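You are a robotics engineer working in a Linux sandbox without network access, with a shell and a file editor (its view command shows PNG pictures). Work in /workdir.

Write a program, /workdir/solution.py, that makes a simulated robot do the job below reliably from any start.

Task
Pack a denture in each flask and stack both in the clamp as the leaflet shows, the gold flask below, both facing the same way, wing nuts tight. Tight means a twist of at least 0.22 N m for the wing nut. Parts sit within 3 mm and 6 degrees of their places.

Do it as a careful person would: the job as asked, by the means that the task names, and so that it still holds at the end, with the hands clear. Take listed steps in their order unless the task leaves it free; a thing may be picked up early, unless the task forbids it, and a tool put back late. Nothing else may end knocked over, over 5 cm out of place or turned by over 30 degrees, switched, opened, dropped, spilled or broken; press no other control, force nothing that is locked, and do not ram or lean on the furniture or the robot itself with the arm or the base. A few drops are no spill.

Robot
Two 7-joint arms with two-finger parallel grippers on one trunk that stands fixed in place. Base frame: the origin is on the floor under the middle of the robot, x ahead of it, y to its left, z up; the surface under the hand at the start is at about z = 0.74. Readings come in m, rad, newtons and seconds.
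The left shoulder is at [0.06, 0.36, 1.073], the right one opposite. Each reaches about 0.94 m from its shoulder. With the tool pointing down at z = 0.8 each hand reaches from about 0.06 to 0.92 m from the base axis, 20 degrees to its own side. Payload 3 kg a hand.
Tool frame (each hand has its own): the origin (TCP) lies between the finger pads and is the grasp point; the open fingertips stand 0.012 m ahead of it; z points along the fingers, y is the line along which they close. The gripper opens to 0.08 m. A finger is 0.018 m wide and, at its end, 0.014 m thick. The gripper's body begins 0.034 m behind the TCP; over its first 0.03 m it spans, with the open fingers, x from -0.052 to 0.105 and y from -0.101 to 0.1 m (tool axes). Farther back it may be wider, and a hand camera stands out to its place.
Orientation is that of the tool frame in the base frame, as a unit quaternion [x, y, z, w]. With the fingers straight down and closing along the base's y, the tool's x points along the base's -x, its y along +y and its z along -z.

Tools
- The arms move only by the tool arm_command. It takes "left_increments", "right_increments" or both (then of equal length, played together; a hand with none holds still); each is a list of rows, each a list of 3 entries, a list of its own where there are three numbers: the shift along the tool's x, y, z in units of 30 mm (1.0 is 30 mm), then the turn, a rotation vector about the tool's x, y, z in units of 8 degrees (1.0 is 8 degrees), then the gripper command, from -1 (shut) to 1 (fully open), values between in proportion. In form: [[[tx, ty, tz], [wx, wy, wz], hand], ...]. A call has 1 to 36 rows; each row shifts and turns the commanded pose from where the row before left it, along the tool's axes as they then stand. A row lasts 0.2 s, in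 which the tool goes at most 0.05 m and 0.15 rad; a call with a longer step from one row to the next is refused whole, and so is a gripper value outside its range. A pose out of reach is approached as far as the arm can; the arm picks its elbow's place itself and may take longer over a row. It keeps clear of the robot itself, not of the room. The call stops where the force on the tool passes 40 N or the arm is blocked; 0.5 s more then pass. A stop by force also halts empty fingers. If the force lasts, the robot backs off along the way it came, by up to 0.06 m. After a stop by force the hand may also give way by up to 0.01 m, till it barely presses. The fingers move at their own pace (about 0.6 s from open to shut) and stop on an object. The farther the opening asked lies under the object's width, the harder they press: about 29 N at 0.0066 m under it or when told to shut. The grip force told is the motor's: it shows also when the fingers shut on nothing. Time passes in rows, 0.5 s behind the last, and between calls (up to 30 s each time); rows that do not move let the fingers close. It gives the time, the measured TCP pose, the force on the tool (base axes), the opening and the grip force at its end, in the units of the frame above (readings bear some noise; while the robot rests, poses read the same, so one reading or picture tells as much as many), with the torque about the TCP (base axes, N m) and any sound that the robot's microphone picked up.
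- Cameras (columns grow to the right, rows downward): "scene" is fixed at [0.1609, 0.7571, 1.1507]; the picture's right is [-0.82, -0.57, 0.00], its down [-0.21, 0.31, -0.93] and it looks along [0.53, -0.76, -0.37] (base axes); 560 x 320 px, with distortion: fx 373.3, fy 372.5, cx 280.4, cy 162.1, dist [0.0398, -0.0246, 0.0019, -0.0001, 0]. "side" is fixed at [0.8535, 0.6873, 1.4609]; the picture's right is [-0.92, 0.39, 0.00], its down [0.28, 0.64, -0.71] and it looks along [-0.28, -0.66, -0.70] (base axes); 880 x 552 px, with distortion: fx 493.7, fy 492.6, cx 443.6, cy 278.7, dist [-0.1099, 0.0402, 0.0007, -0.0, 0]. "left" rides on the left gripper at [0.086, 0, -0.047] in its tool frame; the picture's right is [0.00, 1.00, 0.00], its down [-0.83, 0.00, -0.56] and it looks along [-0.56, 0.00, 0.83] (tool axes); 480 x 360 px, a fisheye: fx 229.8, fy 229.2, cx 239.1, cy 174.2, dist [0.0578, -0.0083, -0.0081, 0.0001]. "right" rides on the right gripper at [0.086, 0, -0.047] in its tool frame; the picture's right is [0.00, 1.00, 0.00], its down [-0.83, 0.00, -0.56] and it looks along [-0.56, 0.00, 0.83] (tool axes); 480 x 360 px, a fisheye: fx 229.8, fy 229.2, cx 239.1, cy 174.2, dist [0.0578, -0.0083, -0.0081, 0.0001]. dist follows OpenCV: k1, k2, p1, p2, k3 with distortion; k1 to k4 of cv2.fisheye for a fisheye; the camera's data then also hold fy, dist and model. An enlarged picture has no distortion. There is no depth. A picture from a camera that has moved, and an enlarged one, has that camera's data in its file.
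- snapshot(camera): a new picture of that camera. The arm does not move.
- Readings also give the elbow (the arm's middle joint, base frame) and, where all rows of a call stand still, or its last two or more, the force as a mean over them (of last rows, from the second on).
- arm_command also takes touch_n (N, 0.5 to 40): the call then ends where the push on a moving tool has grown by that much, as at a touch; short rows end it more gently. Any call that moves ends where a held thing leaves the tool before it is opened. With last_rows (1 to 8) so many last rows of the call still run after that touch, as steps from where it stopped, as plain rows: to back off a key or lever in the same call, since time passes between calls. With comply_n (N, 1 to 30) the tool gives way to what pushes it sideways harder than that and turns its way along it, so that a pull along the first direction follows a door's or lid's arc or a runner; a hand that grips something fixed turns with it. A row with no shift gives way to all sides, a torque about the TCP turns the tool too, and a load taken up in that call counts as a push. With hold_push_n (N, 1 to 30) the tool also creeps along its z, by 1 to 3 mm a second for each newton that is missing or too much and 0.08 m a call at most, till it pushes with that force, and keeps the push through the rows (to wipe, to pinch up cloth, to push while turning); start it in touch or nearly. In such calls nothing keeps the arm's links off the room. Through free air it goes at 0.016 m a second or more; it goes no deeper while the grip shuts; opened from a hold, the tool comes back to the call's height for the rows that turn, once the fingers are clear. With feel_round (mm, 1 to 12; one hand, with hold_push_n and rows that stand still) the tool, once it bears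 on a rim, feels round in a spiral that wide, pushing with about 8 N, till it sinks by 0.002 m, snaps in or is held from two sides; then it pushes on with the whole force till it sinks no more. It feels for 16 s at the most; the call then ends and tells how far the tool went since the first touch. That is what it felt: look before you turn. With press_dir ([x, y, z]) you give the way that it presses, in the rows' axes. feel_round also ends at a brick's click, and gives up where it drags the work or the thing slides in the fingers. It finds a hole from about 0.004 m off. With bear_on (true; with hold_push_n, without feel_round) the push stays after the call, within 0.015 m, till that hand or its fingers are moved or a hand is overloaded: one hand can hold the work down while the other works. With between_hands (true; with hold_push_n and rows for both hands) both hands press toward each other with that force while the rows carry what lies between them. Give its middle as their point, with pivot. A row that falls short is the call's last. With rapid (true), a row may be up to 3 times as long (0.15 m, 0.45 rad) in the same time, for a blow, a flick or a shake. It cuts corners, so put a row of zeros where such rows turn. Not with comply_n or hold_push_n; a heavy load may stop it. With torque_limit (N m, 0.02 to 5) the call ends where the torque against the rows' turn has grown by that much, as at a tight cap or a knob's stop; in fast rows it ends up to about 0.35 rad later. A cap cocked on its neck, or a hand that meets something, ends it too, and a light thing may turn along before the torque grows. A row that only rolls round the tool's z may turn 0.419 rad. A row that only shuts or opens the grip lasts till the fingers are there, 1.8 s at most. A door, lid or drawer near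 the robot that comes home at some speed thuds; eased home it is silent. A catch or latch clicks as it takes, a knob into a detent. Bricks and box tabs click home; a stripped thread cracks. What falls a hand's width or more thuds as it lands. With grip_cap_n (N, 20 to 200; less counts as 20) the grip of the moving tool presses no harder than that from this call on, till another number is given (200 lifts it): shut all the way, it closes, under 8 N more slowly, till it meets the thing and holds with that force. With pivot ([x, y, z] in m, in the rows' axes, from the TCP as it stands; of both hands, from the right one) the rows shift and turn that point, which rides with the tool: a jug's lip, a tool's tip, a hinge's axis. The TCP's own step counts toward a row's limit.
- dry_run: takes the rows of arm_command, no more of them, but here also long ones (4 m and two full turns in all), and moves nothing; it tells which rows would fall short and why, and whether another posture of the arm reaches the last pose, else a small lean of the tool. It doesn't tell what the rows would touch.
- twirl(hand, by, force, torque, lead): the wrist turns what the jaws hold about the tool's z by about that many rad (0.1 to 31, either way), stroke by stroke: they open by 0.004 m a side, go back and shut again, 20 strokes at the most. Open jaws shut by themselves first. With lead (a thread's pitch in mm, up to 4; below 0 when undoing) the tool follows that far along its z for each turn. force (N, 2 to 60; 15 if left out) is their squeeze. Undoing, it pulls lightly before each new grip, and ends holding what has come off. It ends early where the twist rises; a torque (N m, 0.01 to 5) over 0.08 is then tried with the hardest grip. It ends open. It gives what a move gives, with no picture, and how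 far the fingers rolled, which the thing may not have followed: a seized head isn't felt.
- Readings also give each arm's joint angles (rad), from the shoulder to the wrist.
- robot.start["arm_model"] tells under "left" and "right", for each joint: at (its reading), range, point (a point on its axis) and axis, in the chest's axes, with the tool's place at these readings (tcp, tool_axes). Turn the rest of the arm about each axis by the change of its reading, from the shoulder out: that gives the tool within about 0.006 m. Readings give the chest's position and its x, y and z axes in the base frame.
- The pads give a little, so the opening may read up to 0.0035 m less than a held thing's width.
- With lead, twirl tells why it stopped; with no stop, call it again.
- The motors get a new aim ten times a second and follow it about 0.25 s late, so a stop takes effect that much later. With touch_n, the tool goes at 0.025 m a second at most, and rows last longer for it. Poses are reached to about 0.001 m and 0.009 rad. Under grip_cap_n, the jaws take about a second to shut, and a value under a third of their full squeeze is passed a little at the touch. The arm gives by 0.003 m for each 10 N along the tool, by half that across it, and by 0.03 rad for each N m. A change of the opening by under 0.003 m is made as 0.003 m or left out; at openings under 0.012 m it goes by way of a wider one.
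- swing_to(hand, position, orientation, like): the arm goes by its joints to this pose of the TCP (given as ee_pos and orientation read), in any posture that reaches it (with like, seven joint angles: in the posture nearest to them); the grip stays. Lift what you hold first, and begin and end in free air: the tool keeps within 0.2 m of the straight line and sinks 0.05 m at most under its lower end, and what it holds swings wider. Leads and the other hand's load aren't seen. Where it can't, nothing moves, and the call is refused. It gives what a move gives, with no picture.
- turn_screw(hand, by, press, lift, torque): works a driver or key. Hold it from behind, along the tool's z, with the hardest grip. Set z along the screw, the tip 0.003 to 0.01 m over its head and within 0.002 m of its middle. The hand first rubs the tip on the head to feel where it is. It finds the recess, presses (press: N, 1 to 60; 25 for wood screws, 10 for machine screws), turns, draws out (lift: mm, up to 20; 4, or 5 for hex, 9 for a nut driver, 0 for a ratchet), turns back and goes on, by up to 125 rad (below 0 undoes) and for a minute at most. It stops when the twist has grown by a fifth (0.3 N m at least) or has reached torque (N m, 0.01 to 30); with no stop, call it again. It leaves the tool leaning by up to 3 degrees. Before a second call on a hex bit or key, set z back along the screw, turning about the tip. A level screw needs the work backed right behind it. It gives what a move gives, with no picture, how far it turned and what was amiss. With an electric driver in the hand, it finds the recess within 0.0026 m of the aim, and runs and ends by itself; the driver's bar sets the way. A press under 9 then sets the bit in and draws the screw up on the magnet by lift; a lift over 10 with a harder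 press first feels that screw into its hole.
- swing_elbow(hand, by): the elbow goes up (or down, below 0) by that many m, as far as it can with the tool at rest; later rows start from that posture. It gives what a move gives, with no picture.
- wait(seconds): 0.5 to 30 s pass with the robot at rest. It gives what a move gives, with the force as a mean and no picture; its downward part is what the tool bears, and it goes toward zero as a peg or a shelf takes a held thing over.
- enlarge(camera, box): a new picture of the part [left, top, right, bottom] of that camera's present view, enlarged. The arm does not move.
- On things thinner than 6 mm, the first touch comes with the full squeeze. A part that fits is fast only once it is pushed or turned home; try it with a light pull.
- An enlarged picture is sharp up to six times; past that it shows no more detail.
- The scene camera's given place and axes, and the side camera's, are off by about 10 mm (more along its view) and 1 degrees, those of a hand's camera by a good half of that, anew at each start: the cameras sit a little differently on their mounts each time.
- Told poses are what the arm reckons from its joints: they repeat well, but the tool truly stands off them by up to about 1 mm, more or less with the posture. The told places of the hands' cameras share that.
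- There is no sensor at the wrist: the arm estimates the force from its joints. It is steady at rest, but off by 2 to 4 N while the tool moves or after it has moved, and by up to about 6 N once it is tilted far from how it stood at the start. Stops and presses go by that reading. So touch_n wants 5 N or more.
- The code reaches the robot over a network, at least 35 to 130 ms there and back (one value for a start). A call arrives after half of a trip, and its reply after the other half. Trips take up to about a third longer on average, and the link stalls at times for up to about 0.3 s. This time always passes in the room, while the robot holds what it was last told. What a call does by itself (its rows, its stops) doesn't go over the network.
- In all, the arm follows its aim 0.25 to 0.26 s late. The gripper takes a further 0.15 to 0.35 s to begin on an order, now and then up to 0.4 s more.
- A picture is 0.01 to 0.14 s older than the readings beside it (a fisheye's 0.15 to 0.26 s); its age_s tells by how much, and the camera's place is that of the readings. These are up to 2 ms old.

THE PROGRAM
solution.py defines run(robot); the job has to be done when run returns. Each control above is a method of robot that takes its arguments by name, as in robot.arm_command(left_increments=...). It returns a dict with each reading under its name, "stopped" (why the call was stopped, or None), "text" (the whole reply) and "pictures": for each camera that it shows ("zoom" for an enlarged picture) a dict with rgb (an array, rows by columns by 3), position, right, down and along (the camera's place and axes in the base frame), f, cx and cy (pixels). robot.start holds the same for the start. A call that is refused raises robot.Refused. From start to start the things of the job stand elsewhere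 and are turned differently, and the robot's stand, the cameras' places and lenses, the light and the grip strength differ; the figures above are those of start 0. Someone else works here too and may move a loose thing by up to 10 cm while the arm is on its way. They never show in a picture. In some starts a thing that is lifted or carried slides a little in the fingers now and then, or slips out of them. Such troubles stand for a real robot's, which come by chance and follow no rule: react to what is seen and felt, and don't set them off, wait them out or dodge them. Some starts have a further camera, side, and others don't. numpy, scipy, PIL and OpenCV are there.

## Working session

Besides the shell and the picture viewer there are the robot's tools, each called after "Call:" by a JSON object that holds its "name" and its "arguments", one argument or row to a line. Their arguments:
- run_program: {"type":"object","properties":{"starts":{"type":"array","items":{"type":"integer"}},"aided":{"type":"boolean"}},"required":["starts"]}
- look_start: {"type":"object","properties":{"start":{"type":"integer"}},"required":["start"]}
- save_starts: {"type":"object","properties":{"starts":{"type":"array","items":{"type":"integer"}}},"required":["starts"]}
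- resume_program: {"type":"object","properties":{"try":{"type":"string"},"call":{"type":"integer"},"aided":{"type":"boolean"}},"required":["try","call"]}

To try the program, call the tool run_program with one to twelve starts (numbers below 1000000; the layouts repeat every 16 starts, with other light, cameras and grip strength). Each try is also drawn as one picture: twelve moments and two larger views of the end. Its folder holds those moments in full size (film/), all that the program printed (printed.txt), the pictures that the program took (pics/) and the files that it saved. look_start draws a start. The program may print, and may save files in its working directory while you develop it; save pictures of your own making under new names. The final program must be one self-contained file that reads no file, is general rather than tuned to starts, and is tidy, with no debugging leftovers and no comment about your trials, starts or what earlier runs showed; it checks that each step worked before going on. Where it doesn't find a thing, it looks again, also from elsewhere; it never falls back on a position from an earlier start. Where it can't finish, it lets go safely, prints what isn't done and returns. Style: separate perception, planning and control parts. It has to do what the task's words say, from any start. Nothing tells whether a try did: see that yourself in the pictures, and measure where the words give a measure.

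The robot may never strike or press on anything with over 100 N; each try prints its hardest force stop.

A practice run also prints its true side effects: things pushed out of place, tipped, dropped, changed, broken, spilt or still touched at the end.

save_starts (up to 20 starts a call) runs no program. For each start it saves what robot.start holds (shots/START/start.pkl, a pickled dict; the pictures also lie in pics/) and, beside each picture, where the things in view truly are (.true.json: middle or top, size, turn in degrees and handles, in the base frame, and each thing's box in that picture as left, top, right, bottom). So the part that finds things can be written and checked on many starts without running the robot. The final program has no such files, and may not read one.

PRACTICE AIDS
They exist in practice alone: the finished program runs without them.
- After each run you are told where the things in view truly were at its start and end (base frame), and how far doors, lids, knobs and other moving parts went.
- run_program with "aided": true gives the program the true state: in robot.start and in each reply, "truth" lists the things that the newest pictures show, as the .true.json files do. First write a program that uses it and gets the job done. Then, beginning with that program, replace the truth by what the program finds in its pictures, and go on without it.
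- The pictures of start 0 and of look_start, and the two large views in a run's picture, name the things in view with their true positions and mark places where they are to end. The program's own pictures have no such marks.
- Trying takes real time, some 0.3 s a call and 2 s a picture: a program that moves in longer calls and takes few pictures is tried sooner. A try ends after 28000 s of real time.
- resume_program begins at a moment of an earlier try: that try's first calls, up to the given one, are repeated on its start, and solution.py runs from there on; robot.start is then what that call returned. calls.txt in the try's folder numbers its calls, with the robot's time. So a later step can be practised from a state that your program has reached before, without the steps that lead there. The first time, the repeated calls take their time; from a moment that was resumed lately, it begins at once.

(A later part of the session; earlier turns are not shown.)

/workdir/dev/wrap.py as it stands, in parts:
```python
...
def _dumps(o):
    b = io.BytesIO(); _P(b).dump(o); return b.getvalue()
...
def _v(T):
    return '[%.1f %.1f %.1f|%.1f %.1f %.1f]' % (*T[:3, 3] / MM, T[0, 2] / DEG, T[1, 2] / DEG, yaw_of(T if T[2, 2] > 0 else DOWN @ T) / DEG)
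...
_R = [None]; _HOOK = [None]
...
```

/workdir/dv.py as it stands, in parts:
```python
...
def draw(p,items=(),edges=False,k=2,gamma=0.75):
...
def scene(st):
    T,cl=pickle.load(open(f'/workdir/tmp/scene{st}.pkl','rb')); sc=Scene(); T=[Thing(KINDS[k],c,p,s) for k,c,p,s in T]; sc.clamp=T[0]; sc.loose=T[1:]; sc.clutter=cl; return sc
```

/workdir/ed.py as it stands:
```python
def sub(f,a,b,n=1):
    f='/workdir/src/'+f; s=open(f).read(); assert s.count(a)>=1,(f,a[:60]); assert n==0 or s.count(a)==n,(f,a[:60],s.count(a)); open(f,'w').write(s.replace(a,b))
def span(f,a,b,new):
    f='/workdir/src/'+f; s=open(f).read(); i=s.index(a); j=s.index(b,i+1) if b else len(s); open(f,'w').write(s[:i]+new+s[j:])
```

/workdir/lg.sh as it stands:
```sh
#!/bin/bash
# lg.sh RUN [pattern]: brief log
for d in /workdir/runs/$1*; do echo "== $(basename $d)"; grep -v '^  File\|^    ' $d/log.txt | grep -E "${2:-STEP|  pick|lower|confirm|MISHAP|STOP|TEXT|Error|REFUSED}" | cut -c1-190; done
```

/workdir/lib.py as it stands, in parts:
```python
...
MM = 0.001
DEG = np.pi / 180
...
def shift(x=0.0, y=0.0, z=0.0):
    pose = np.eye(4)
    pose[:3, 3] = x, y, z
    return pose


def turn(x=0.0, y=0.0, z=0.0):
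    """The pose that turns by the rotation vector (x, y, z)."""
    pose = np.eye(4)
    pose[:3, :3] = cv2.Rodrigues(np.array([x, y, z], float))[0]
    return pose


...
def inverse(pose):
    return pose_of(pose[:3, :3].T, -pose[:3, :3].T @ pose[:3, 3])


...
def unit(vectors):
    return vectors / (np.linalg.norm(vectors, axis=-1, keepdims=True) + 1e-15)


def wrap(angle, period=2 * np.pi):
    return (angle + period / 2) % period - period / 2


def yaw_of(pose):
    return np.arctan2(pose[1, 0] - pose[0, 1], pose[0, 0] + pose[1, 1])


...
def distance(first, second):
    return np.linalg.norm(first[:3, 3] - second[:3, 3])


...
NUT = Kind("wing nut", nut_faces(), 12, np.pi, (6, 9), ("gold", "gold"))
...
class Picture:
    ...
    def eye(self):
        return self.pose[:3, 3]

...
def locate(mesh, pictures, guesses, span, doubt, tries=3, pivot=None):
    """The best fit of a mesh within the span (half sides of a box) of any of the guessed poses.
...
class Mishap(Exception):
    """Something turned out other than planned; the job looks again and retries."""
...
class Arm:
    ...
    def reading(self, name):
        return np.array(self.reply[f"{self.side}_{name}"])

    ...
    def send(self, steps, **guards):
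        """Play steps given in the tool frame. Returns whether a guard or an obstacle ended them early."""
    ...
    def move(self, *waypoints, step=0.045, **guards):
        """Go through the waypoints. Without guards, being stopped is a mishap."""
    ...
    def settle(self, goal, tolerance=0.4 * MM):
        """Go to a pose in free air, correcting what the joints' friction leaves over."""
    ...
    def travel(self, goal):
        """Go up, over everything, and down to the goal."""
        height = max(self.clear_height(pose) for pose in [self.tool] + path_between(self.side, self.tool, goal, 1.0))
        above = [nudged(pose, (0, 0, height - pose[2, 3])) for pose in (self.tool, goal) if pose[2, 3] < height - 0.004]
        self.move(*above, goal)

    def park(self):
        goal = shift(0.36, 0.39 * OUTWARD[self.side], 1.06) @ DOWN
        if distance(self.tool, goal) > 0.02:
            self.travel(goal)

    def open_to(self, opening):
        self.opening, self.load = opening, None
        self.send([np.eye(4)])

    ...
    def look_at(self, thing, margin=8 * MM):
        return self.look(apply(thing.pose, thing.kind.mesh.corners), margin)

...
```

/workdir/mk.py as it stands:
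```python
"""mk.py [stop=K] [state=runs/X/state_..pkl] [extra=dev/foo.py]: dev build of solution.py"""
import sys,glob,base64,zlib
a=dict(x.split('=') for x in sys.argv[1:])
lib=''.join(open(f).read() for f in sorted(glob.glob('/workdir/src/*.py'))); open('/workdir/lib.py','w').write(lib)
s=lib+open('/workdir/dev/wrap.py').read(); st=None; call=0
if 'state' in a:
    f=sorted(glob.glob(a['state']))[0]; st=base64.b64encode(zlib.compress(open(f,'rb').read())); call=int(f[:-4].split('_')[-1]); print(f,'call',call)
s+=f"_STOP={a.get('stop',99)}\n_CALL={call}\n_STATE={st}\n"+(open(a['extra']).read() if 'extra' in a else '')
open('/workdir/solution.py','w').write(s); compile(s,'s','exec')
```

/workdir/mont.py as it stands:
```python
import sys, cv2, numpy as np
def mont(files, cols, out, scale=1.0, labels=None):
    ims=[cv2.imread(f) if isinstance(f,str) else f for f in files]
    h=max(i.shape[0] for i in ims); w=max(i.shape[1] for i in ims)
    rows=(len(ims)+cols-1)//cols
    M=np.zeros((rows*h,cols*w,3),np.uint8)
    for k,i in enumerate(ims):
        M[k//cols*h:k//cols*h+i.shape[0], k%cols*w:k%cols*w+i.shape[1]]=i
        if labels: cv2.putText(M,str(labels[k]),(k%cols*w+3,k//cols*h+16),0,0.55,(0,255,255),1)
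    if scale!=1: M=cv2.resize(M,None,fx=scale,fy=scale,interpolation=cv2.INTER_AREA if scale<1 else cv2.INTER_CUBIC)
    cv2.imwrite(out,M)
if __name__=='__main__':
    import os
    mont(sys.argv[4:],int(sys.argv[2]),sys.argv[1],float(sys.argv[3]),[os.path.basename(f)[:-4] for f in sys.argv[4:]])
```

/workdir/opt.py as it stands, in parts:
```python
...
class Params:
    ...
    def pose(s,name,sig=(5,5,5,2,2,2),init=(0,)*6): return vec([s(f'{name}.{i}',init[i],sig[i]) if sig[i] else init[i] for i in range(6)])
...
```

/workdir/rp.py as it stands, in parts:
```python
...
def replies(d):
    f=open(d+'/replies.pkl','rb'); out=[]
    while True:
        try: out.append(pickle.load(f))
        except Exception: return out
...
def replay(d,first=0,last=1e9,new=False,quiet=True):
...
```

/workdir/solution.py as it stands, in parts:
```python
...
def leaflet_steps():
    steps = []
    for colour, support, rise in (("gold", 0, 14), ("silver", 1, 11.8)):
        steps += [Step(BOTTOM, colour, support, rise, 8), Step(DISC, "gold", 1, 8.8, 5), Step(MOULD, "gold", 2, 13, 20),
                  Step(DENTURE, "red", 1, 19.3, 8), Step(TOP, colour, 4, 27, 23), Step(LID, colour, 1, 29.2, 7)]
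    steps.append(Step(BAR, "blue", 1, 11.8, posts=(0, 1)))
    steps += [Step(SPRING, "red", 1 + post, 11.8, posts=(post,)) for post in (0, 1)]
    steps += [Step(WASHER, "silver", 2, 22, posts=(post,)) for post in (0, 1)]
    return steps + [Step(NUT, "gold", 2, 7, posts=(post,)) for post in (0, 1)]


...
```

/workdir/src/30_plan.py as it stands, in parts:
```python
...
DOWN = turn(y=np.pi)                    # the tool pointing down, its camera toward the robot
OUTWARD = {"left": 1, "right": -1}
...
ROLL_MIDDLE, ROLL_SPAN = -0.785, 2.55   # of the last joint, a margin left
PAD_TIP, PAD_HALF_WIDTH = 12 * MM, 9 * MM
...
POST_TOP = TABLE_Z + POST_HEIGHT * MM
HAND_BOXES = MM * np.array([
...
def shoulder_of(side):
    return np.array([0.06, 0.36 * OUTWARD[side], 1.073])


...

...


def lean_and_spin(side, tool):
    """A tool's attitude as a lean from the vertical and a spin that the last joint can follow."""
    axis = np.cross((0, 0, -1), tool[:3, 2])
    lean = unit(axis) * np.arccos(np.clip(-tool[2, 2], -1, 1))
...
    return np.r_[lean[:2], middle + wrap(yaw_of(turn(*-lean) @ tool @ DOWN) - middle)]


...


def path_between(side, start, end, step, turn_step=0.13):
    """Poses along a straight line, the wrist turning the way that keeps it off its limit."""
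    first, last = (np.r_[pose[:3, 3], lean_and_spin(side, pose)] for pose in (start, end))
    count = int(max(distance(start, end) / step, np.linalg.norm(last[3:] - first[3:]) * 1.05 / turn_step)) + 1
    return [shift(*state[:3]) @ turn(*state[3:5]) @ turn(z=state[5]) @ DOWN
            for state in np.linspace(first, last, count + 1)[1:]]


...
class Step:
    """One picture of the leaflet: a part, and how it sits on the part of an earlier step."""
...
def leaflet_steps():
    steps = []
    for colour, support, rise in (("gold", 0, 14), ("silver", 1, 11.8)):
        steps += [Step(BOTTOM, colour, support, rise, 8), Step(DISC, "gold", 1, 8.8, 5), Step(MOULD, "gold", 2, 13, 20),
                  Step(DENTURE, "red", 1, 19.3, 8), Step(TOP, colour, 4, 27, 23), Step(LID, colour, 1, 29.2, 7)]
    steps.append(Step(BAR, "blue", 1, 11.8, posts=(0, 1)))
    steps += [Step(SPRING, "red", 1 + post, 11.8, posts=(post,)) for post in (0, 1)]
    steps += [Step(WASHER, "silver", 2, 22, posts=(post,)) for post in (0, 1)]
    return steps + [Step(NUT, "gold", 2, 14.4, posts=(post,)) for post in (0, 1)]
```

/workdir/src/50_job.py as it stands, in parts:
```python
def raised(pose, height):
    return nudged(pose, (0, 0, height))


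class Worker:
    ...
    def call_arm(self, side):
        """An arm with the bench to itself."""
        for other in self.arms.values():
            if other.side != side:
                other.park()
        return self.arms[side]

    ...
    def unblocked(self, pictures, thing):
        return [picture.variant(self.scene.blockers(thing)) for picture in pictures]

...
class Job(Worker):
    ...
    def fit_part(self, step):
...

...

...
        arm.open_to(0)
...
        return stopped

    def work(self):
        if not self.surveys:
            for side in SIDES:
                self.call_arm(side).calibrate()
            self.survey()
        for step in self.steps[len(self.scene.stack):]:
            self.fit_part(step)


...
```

View /workdir/tmp/m.png

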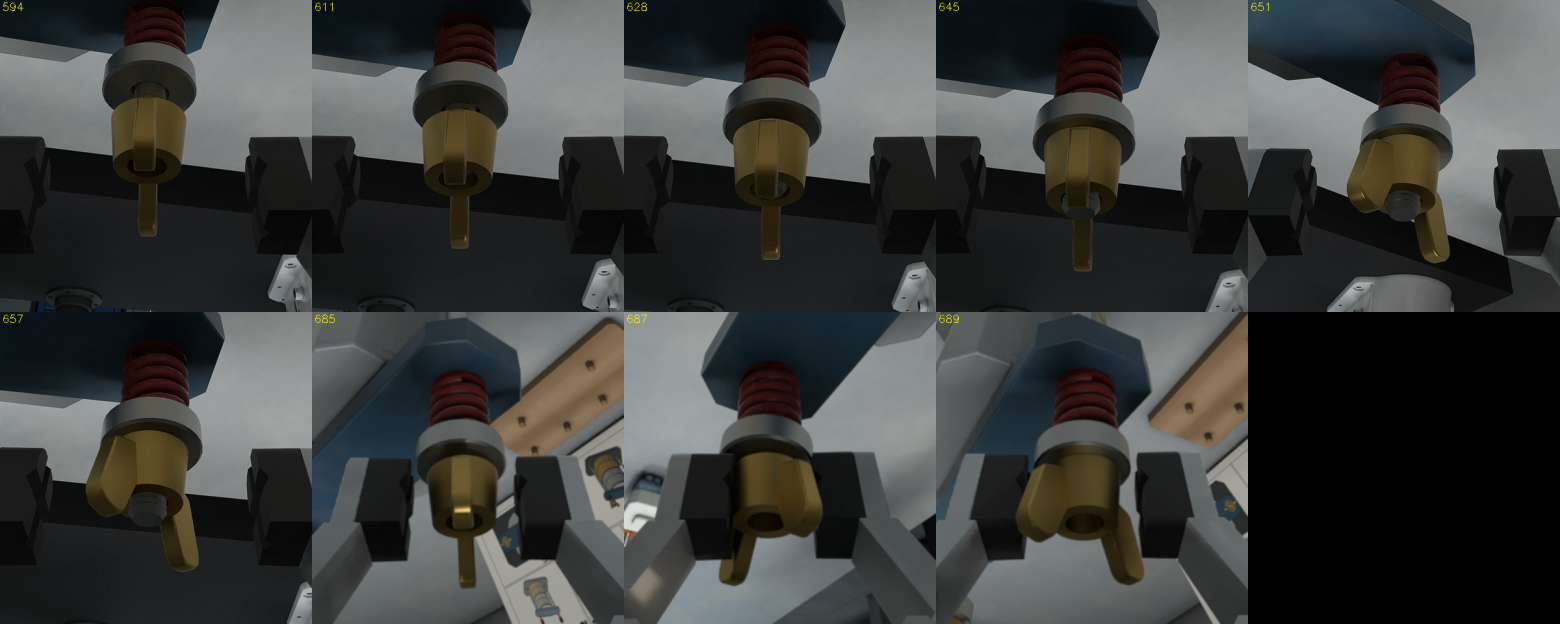

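```bash
cd /workdir
grep -n 'NUT' runs/019_start9/log.txt | head -7; python - <<'EOF'
from ed import *
span('30_plan.py',"def lean_and_spin","def path_between",'''def middle_spin(side, point):
    """The spin of a tool at this point that leaves the last joint in the middle of its range."""
    x, y, _ = point - shoulder_of(side)
    return np.arctan2(y, x) + OUTWARD[side] * ROLL_MIDDLE


def lean_and_spin(side, tool):
    """A tool's attitude as a lean from the vertical and a spin that the last joint can follow."""
    axis = np.cross((0, 0, -1), tool[:3, 2])
    lean = unit(axis) * np.arccos(np.clip(-tool[2, 2], -1, 1))
    middle = middle_spin(side, tool[:3, 3])
    return np.r_[lean[:2], middle + wrap(yaw_of(turn(*-lean) @ tool @ DOWN) - middle)]


def plan_stroke(side, nut):
    """Where the tool takes a nut on its post, and how far the wrist can then turn it."""
    last = middle_spin(side, nut[:3, 3]) - np.pi / 2
    angle = (yaw_of(nut) - last - 0.7) % np.pi + 0.7
    return shift(*nut[:3, 3]) @ shift(z=PAD_TIP + 2.5 * MM) @ turn(z=last + angle) @ DOWN, angle


''')
sub('30_plan.py',"POST_TOP = ","THREAD_LEAD = 1.25 * MM / (2 * np.pi)\nPOST_TOP = ")
sub('30_plan.py','Step(NUT, "gold", 2, 7,','Step(NUT, "gold", 2, 14.4,')
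sub('50_job.py',"    def work(self):",'''    def face_nut(self, arm, nut):
        """Bring the open fingers round a nut, and see how high it stands and where its wings point."""
        tool, _ = plan_stroke(arm.side, nut.pose)
        arm.opening = 0.048
        near = distance(arm.tool, tool) < 5 * MM
        if not near:
            arm.travel(raised(tool, 0.028))
        pictures = self.unblocked([arm.look_at(nut, 14 * MM)], nut)
        fit = locate(NUT.mesh, pictures, [nut.pose @ turn(z=yaw * DEG) for yaw in range(-90, 90, 10)],
                     (MM, MM, 4 * MM), [0.2 * MM, 0.2 * MM, 5 * MM, 0.3 * DEG, 0.3 * DEG, 10 * DEG], pivot=(0, 0, 0))
        if fit.score < 0.45:
            raise Mishap("the wing nut isn't on its post")
        nut.pose = shift(*nut.pose[:2, 3], fit.pose[2, 3]) @ turn(z=yaw_of(fit.pose))
        if not near:
            arm.move(raised(plan_stroke(arm.side, nut.pose)[0], 0.028))

    def stroke(self, arm, nut, pace, torque):
        """Turn a nut as far as the wrist goes. Returns whether it resisted with the torque."""
        self.face_nut(arm, nut)
        tool, angle = plan_stroke(arm.side, nut.pose)
        arm.settle(tool, 0.6 * MM)
        arm.open_to(0)
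        count = int(angle / pace) + 1
        before = arm.tool
        stopped = arm.send([turn(z=angle / count) @ shift(z=THREAD_LEAD * angle / count)] * count, torque_limit=torque)
        turned = wrap(yaw_of(inverse(before) @ arm.tool) - 2) + 2
        nut.pose = nut.pose @ turn(z=-turned) @ shift(z=-THREAD_LEAD * turned)
        arm.open_to(0.048)
        return stopped

    def work(self):''')
EOF
cat > dev/x.py <<'EOF'
def _resume(job):
  def say(t): print(t,_v(arm.tool),'gap %.1f'%(arm.gap*1000),np.round(arm.reading('force')),arm.reading('ft_torque')[2],(arm.reply['stopped'] or '')[:80],[l for l in arm.reply['text'].split('\n') if not l.startswith(('left','right','chest','time','stopped'))])
  for step in job.steps[17:]: job.fit_part(step)
  arm=job.call_arm('right'); nuts=job.scene.stack[-2:]
  for nut in nuts:
    for k in range(10): job.stroke(arm,nut,.3,.5)
  for k in range(10):
    if job.stroke(arm,nuts[k%2],.08,.25): break
  open('state_20_%d.pkl'%_R[0].n,'wb').write(_dumps(job))
  for nut in (nuts[1-k%2],nuts[k%2]):
    job.face_nut(arm,nut); arm.settle(plan_stroke(arm.side,nut.pose)[0]); arm.open_to(0)
    for i in range(24):
      arm.send([turn(z=3*DEG)]*2+[np.eye(4)]*2); say('turn')
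      if abs(arm.reading('ft_torque')[2])>.7: break
    arm.open_to(.048); job.face_nut(arm,nut)
  arm.park(); arm.robot.snapshot(camera='scene')
EOF
python mk.py 'state=runs/017_start9/state_17*' extra=dev/x.py
```

```text
1:  #570 inspect/fit_smal NUT 0.67 [438.1 117.8 739.4|0.0 -0.0 54.1] d[ 0.   0.3 -0.6]
2:  #570 inspect/fit_smal NUT 0.67 [438.1 117.6 739.4|0.3 0.7 54.0] d[-3.2 -1.7 -1.3]
4:  #572 pick/track NUT 0.78 [437.8 118.3 740.1|-0.0 0.0 51.9] d[-0.3  0.6  0.1]
5:  #574 pick/track NUT 0.83 [437.9 118.6 739.6|-0.0 0.0 52.4] d[ 0.1  0.3 -0.4]
7:  #580 check_lo/check_lo NUT 0.74 [-0.8 0.2 14.0|1.0 -0.1 0.5] d[-0.6  0.7  0.4]
9:  #586 check_lo/check_lo NUT 0.82 [-1.3 0.1 14.3|1.1 0.3 0.7] d[-0.6 -0.1  0.3]
13:  #594 _resume/see NUT 0.85 [591.8 14.8 937.8|1.3 0.4 -167.4] d[ 1.  -0.  -5.7]
runs/017_start9/state_17_566.pkl call 566
```

Call:
{"name": "resume_program", "arguments": {
  "try": "017_start9",
  "call": 566
}}

```text
start 9: the program ran to its end; ended at 733 s after 22 calls; force stops 0; side effects: fl nut0 is still touched; picture: runs/020_start9/film.png
truly, at the start (base frame, m): flask clamp middle [0.595, 0.078, 0.843], turned -91.0 degrees; gold flask bottom middle [0.483, 0.24, 0.756], turned -116.0 degrees; knock-out disc middle [0.787, 0.412, 0.747], turned -174.0 degrees; plaster mould middle [0.431, 0.37, 0.754], turned -158.0 degrees; upper denture middle [0.724, 0.206, 0.748], turned -2.0 degrees; gold flask top middle [0.609, 0.233, 0.758], turned -102.0 degrees; gold flask lid middle [0.656, 0.36, 0.749], turned -91.0 degrees; silver flask bottom middle [0.562, -0.088, 0.756], turned -83.0 degrees; knock-out disc middle [0.746, -0.233, 0.747], turned 91.0 degrees; plaster mould middle [0.505, -0.207, 0.754], turned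 87.0 degrees; upper denture middle [0.43, 0.028, 0.748], turned 106.0 degrees; silver flask top middle [0.676, -0.083, 0.758], turned -97.0 degrees; silver flask lid middle [0.615, -0.212, 0.749], turned 104.0 degrees; pressure bar middle [0.692, 0.075, 0.746], turned -87.0 degrees; red spring middle [0.771, 0.353, 0.751], turned 69.0 degrees; thick washer middle [0.78, 0.134, 0.753], turned -44.0 degrees
truly, at the end (base frame, m): flask clamp middle [0.595, 0.078, 0.843], turned -91.0 degrees; gold flask bottom middle [0.595, 0.078, 0.77], turned 89.0 degrees; gold flask top middle [0.595, 0.077, 0.799], turned 90.0 degrees; gold flask lid middle [0.595, 0.077, 0.82], turned 89.0 degrees; silver flask bottom middle [0.595, 0.077, 0.838], turned 90.0 degrees; silver flask top middle [0.595, 0.077, 0.867], turned 90.0 degrees; silver flask lid middle [0.595, 0.077, 0.888], turned 90.0 degrees; pressure bar middle [0.595, 0.077, 0.896], turned -91.0 degrees; red spring middle [0.594, 0.015, 0.913], turned 59.0 degrees; thick washer middle [0.594, 0.016, 0.927], turned -38.0 degrees; red spring middle [0.596, 0.139, 0.913], turned 124.0 degrees; thick washer middle [0.596, 0.14, 0.927], turned -28.0 degrees; wing nut middle [0.591, 0.015, 0.955], turned 0.0 degrees; wing nut middle [0.794, -0.115, 0.75], turned -156.0 degrees; parts board middle [0.783, 0.067, 0.75], turned -90.0 degrees; flask leaflet middle [0.945, 0.055, 0.873], turned -91.0 degrees
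<run_path>.Mishap: the wing nut won't go home
```

```bash
cd /workdir && ./lg.sh 020 'turn|lower|NUT|Error|MISH|STOP'
```

```text
== 020_start9
  #570 inspect/fit_smal NUT 0.61 [437.7 117.7 740.8|0.0 -0.0 54.3] d[-0.3  0.3  0.8]
  #570 inspect/fit_smal NUT 0.55 [439.1 118.3 741.4|-5.4 -3.2 54.5] d[-2.2 -1.   0.6]
  #572 pick/track NUT 0.84 [437.9 118.5 739.9|-0.0 -0.0 52.1] d[ 0.2  0.7 -0.1]
  #574 pick/track NUT 0.82 [438.0 118.7 739.6|-0.0 -0.0 52.4] d[ 0.1  0.2 -0.4]
  #580 check_lo/check_lo NUT 0.78 [-0.4 0.1 13.1|1.3 -0.9 0.4] d[-1.   0.2  0.6]
  #586 check_lo/check_lo NUT 0.77 [-0.7 -0.0 13.3|1.3 -0.5 0.6] d[-0.3 -0.1  0.2]
  #588 lower 6.2 F[ 1.2  2.6 -1.4]
  #588 MISHAP the wing nut won't go home
```

```bash
cd /workdir && ./lg.sh 020 'POST|open'; OMP_NUM_THREADS=1 python -c "
from rp import *
from dv import *
m,L=replay('020_start9',574)
mont([draw(p,[(l[2],l[-1].pose)],k=2,edges=True)[150:810,150:810] for l in L for p in l[3]],3,'tmp/m.png',.8)
for n,name,kw,r in replies('runs/020_start9'):
  if 'left_ee_pos' in r and n>574: print(n,r['left_ee_pos'],r['left_orientation'],r['left_force'],r['left_joint angles'],r['stopped'])
"
```

```text
== 020_start9
  #577 open_to 0.0 gap 15.8 N 37 F[ 1.  1. -1.] [438.2 119.3 752.5|0.0 0.0 -52.8]
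  #584 aim_at_p/track POST 0.81 [593.6 15.4 945.9|-0.0 0.0 87.3] d[-0.4  0.5  0.4]
575 [0.4374, 0.1183, 0.7748] [-0.441, 0.898, 0.0, 0.0] [2.7, 1.7, -1.3] [-1.532, -0.644, 2.271, 2.44, 1.121, 0.534, 0.703] None
576 [0.4382, 0.1193, 0.7524] [-0.441, 0.898, 0.0, 0.0] [0.0, 0.5, -1.3] [-1.602, -0.691, 2.353, 2.409, 1.189, 0.51, 0.653] None
577 [0.4382, 0.1193, 0.7525] [-0.445, 0.896, 0.0, 0.0] [0.6, 0.7, -1.1] [-1.6, -0.691, 2.351, 2.409, 1.189, 0.51, 0.66] None
578 [0.4378, 0.1192, 0.773] [-0.441, 0.898, 0.0, 0.0] [0.9, -0.8, -3.7] [-1.545, -0.644, 2.283, 2.438, 1.122, 0.529, 0.7] None
579 [0.4375, 0.1188, 0.8128] [-0.441, 0.898, 0.0, 0.0] [0.7, -0.3, -2.1] [-1.431, -0.545, 2.138, 2.487, 0.967, 0.559, 0.803] None
581 [0.5938, -0.0331, 0.9846] [0.004, 1.0, -0.008, -0.011] [1.2, 2.2, -2.7] [-1.745, -0.651, 2.196, 1.667, 0.599, 1.145, 0.271] None
583 [0.5937, 0.0632, 0.9827] [0.005, 1.0, -0.008, -0.011] [-0.2, 0.4, -2.0] [-1.714, -0.51, 2.105, 1.901, 0.536, 1.047, 0.147] None
585 [0.594, 0.0162, 0.969] [0.004, 1.0, -0.008, -0.011] [0.1, 1.6, -1.5] [-1.731, -0.6, 2.159, 1.805, 0.593, 1.07, 0.192] None
587 [0.5929, 0.0155, 0.9613] [0.004, 1.0, -0.003, -0.012] [1.1, 2.0, -2.5] [-1.747, -0.602, 2.185, 1.808, 0.583, 1.058, 0.201] None
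588 [0.5931, 0.0152, 0.9577] [0.004, 1.0, -0.003, -0.012] [1.2, 2.6, -1.4] [-1.745, -0.609, 2.185, 1.81, 0.59, 1.052, 0.195] stopped in row 5 (left hand): the force on the tool changed by as much as was asked; the commanded pose now lies on the row's line, as far along as the tool got
```

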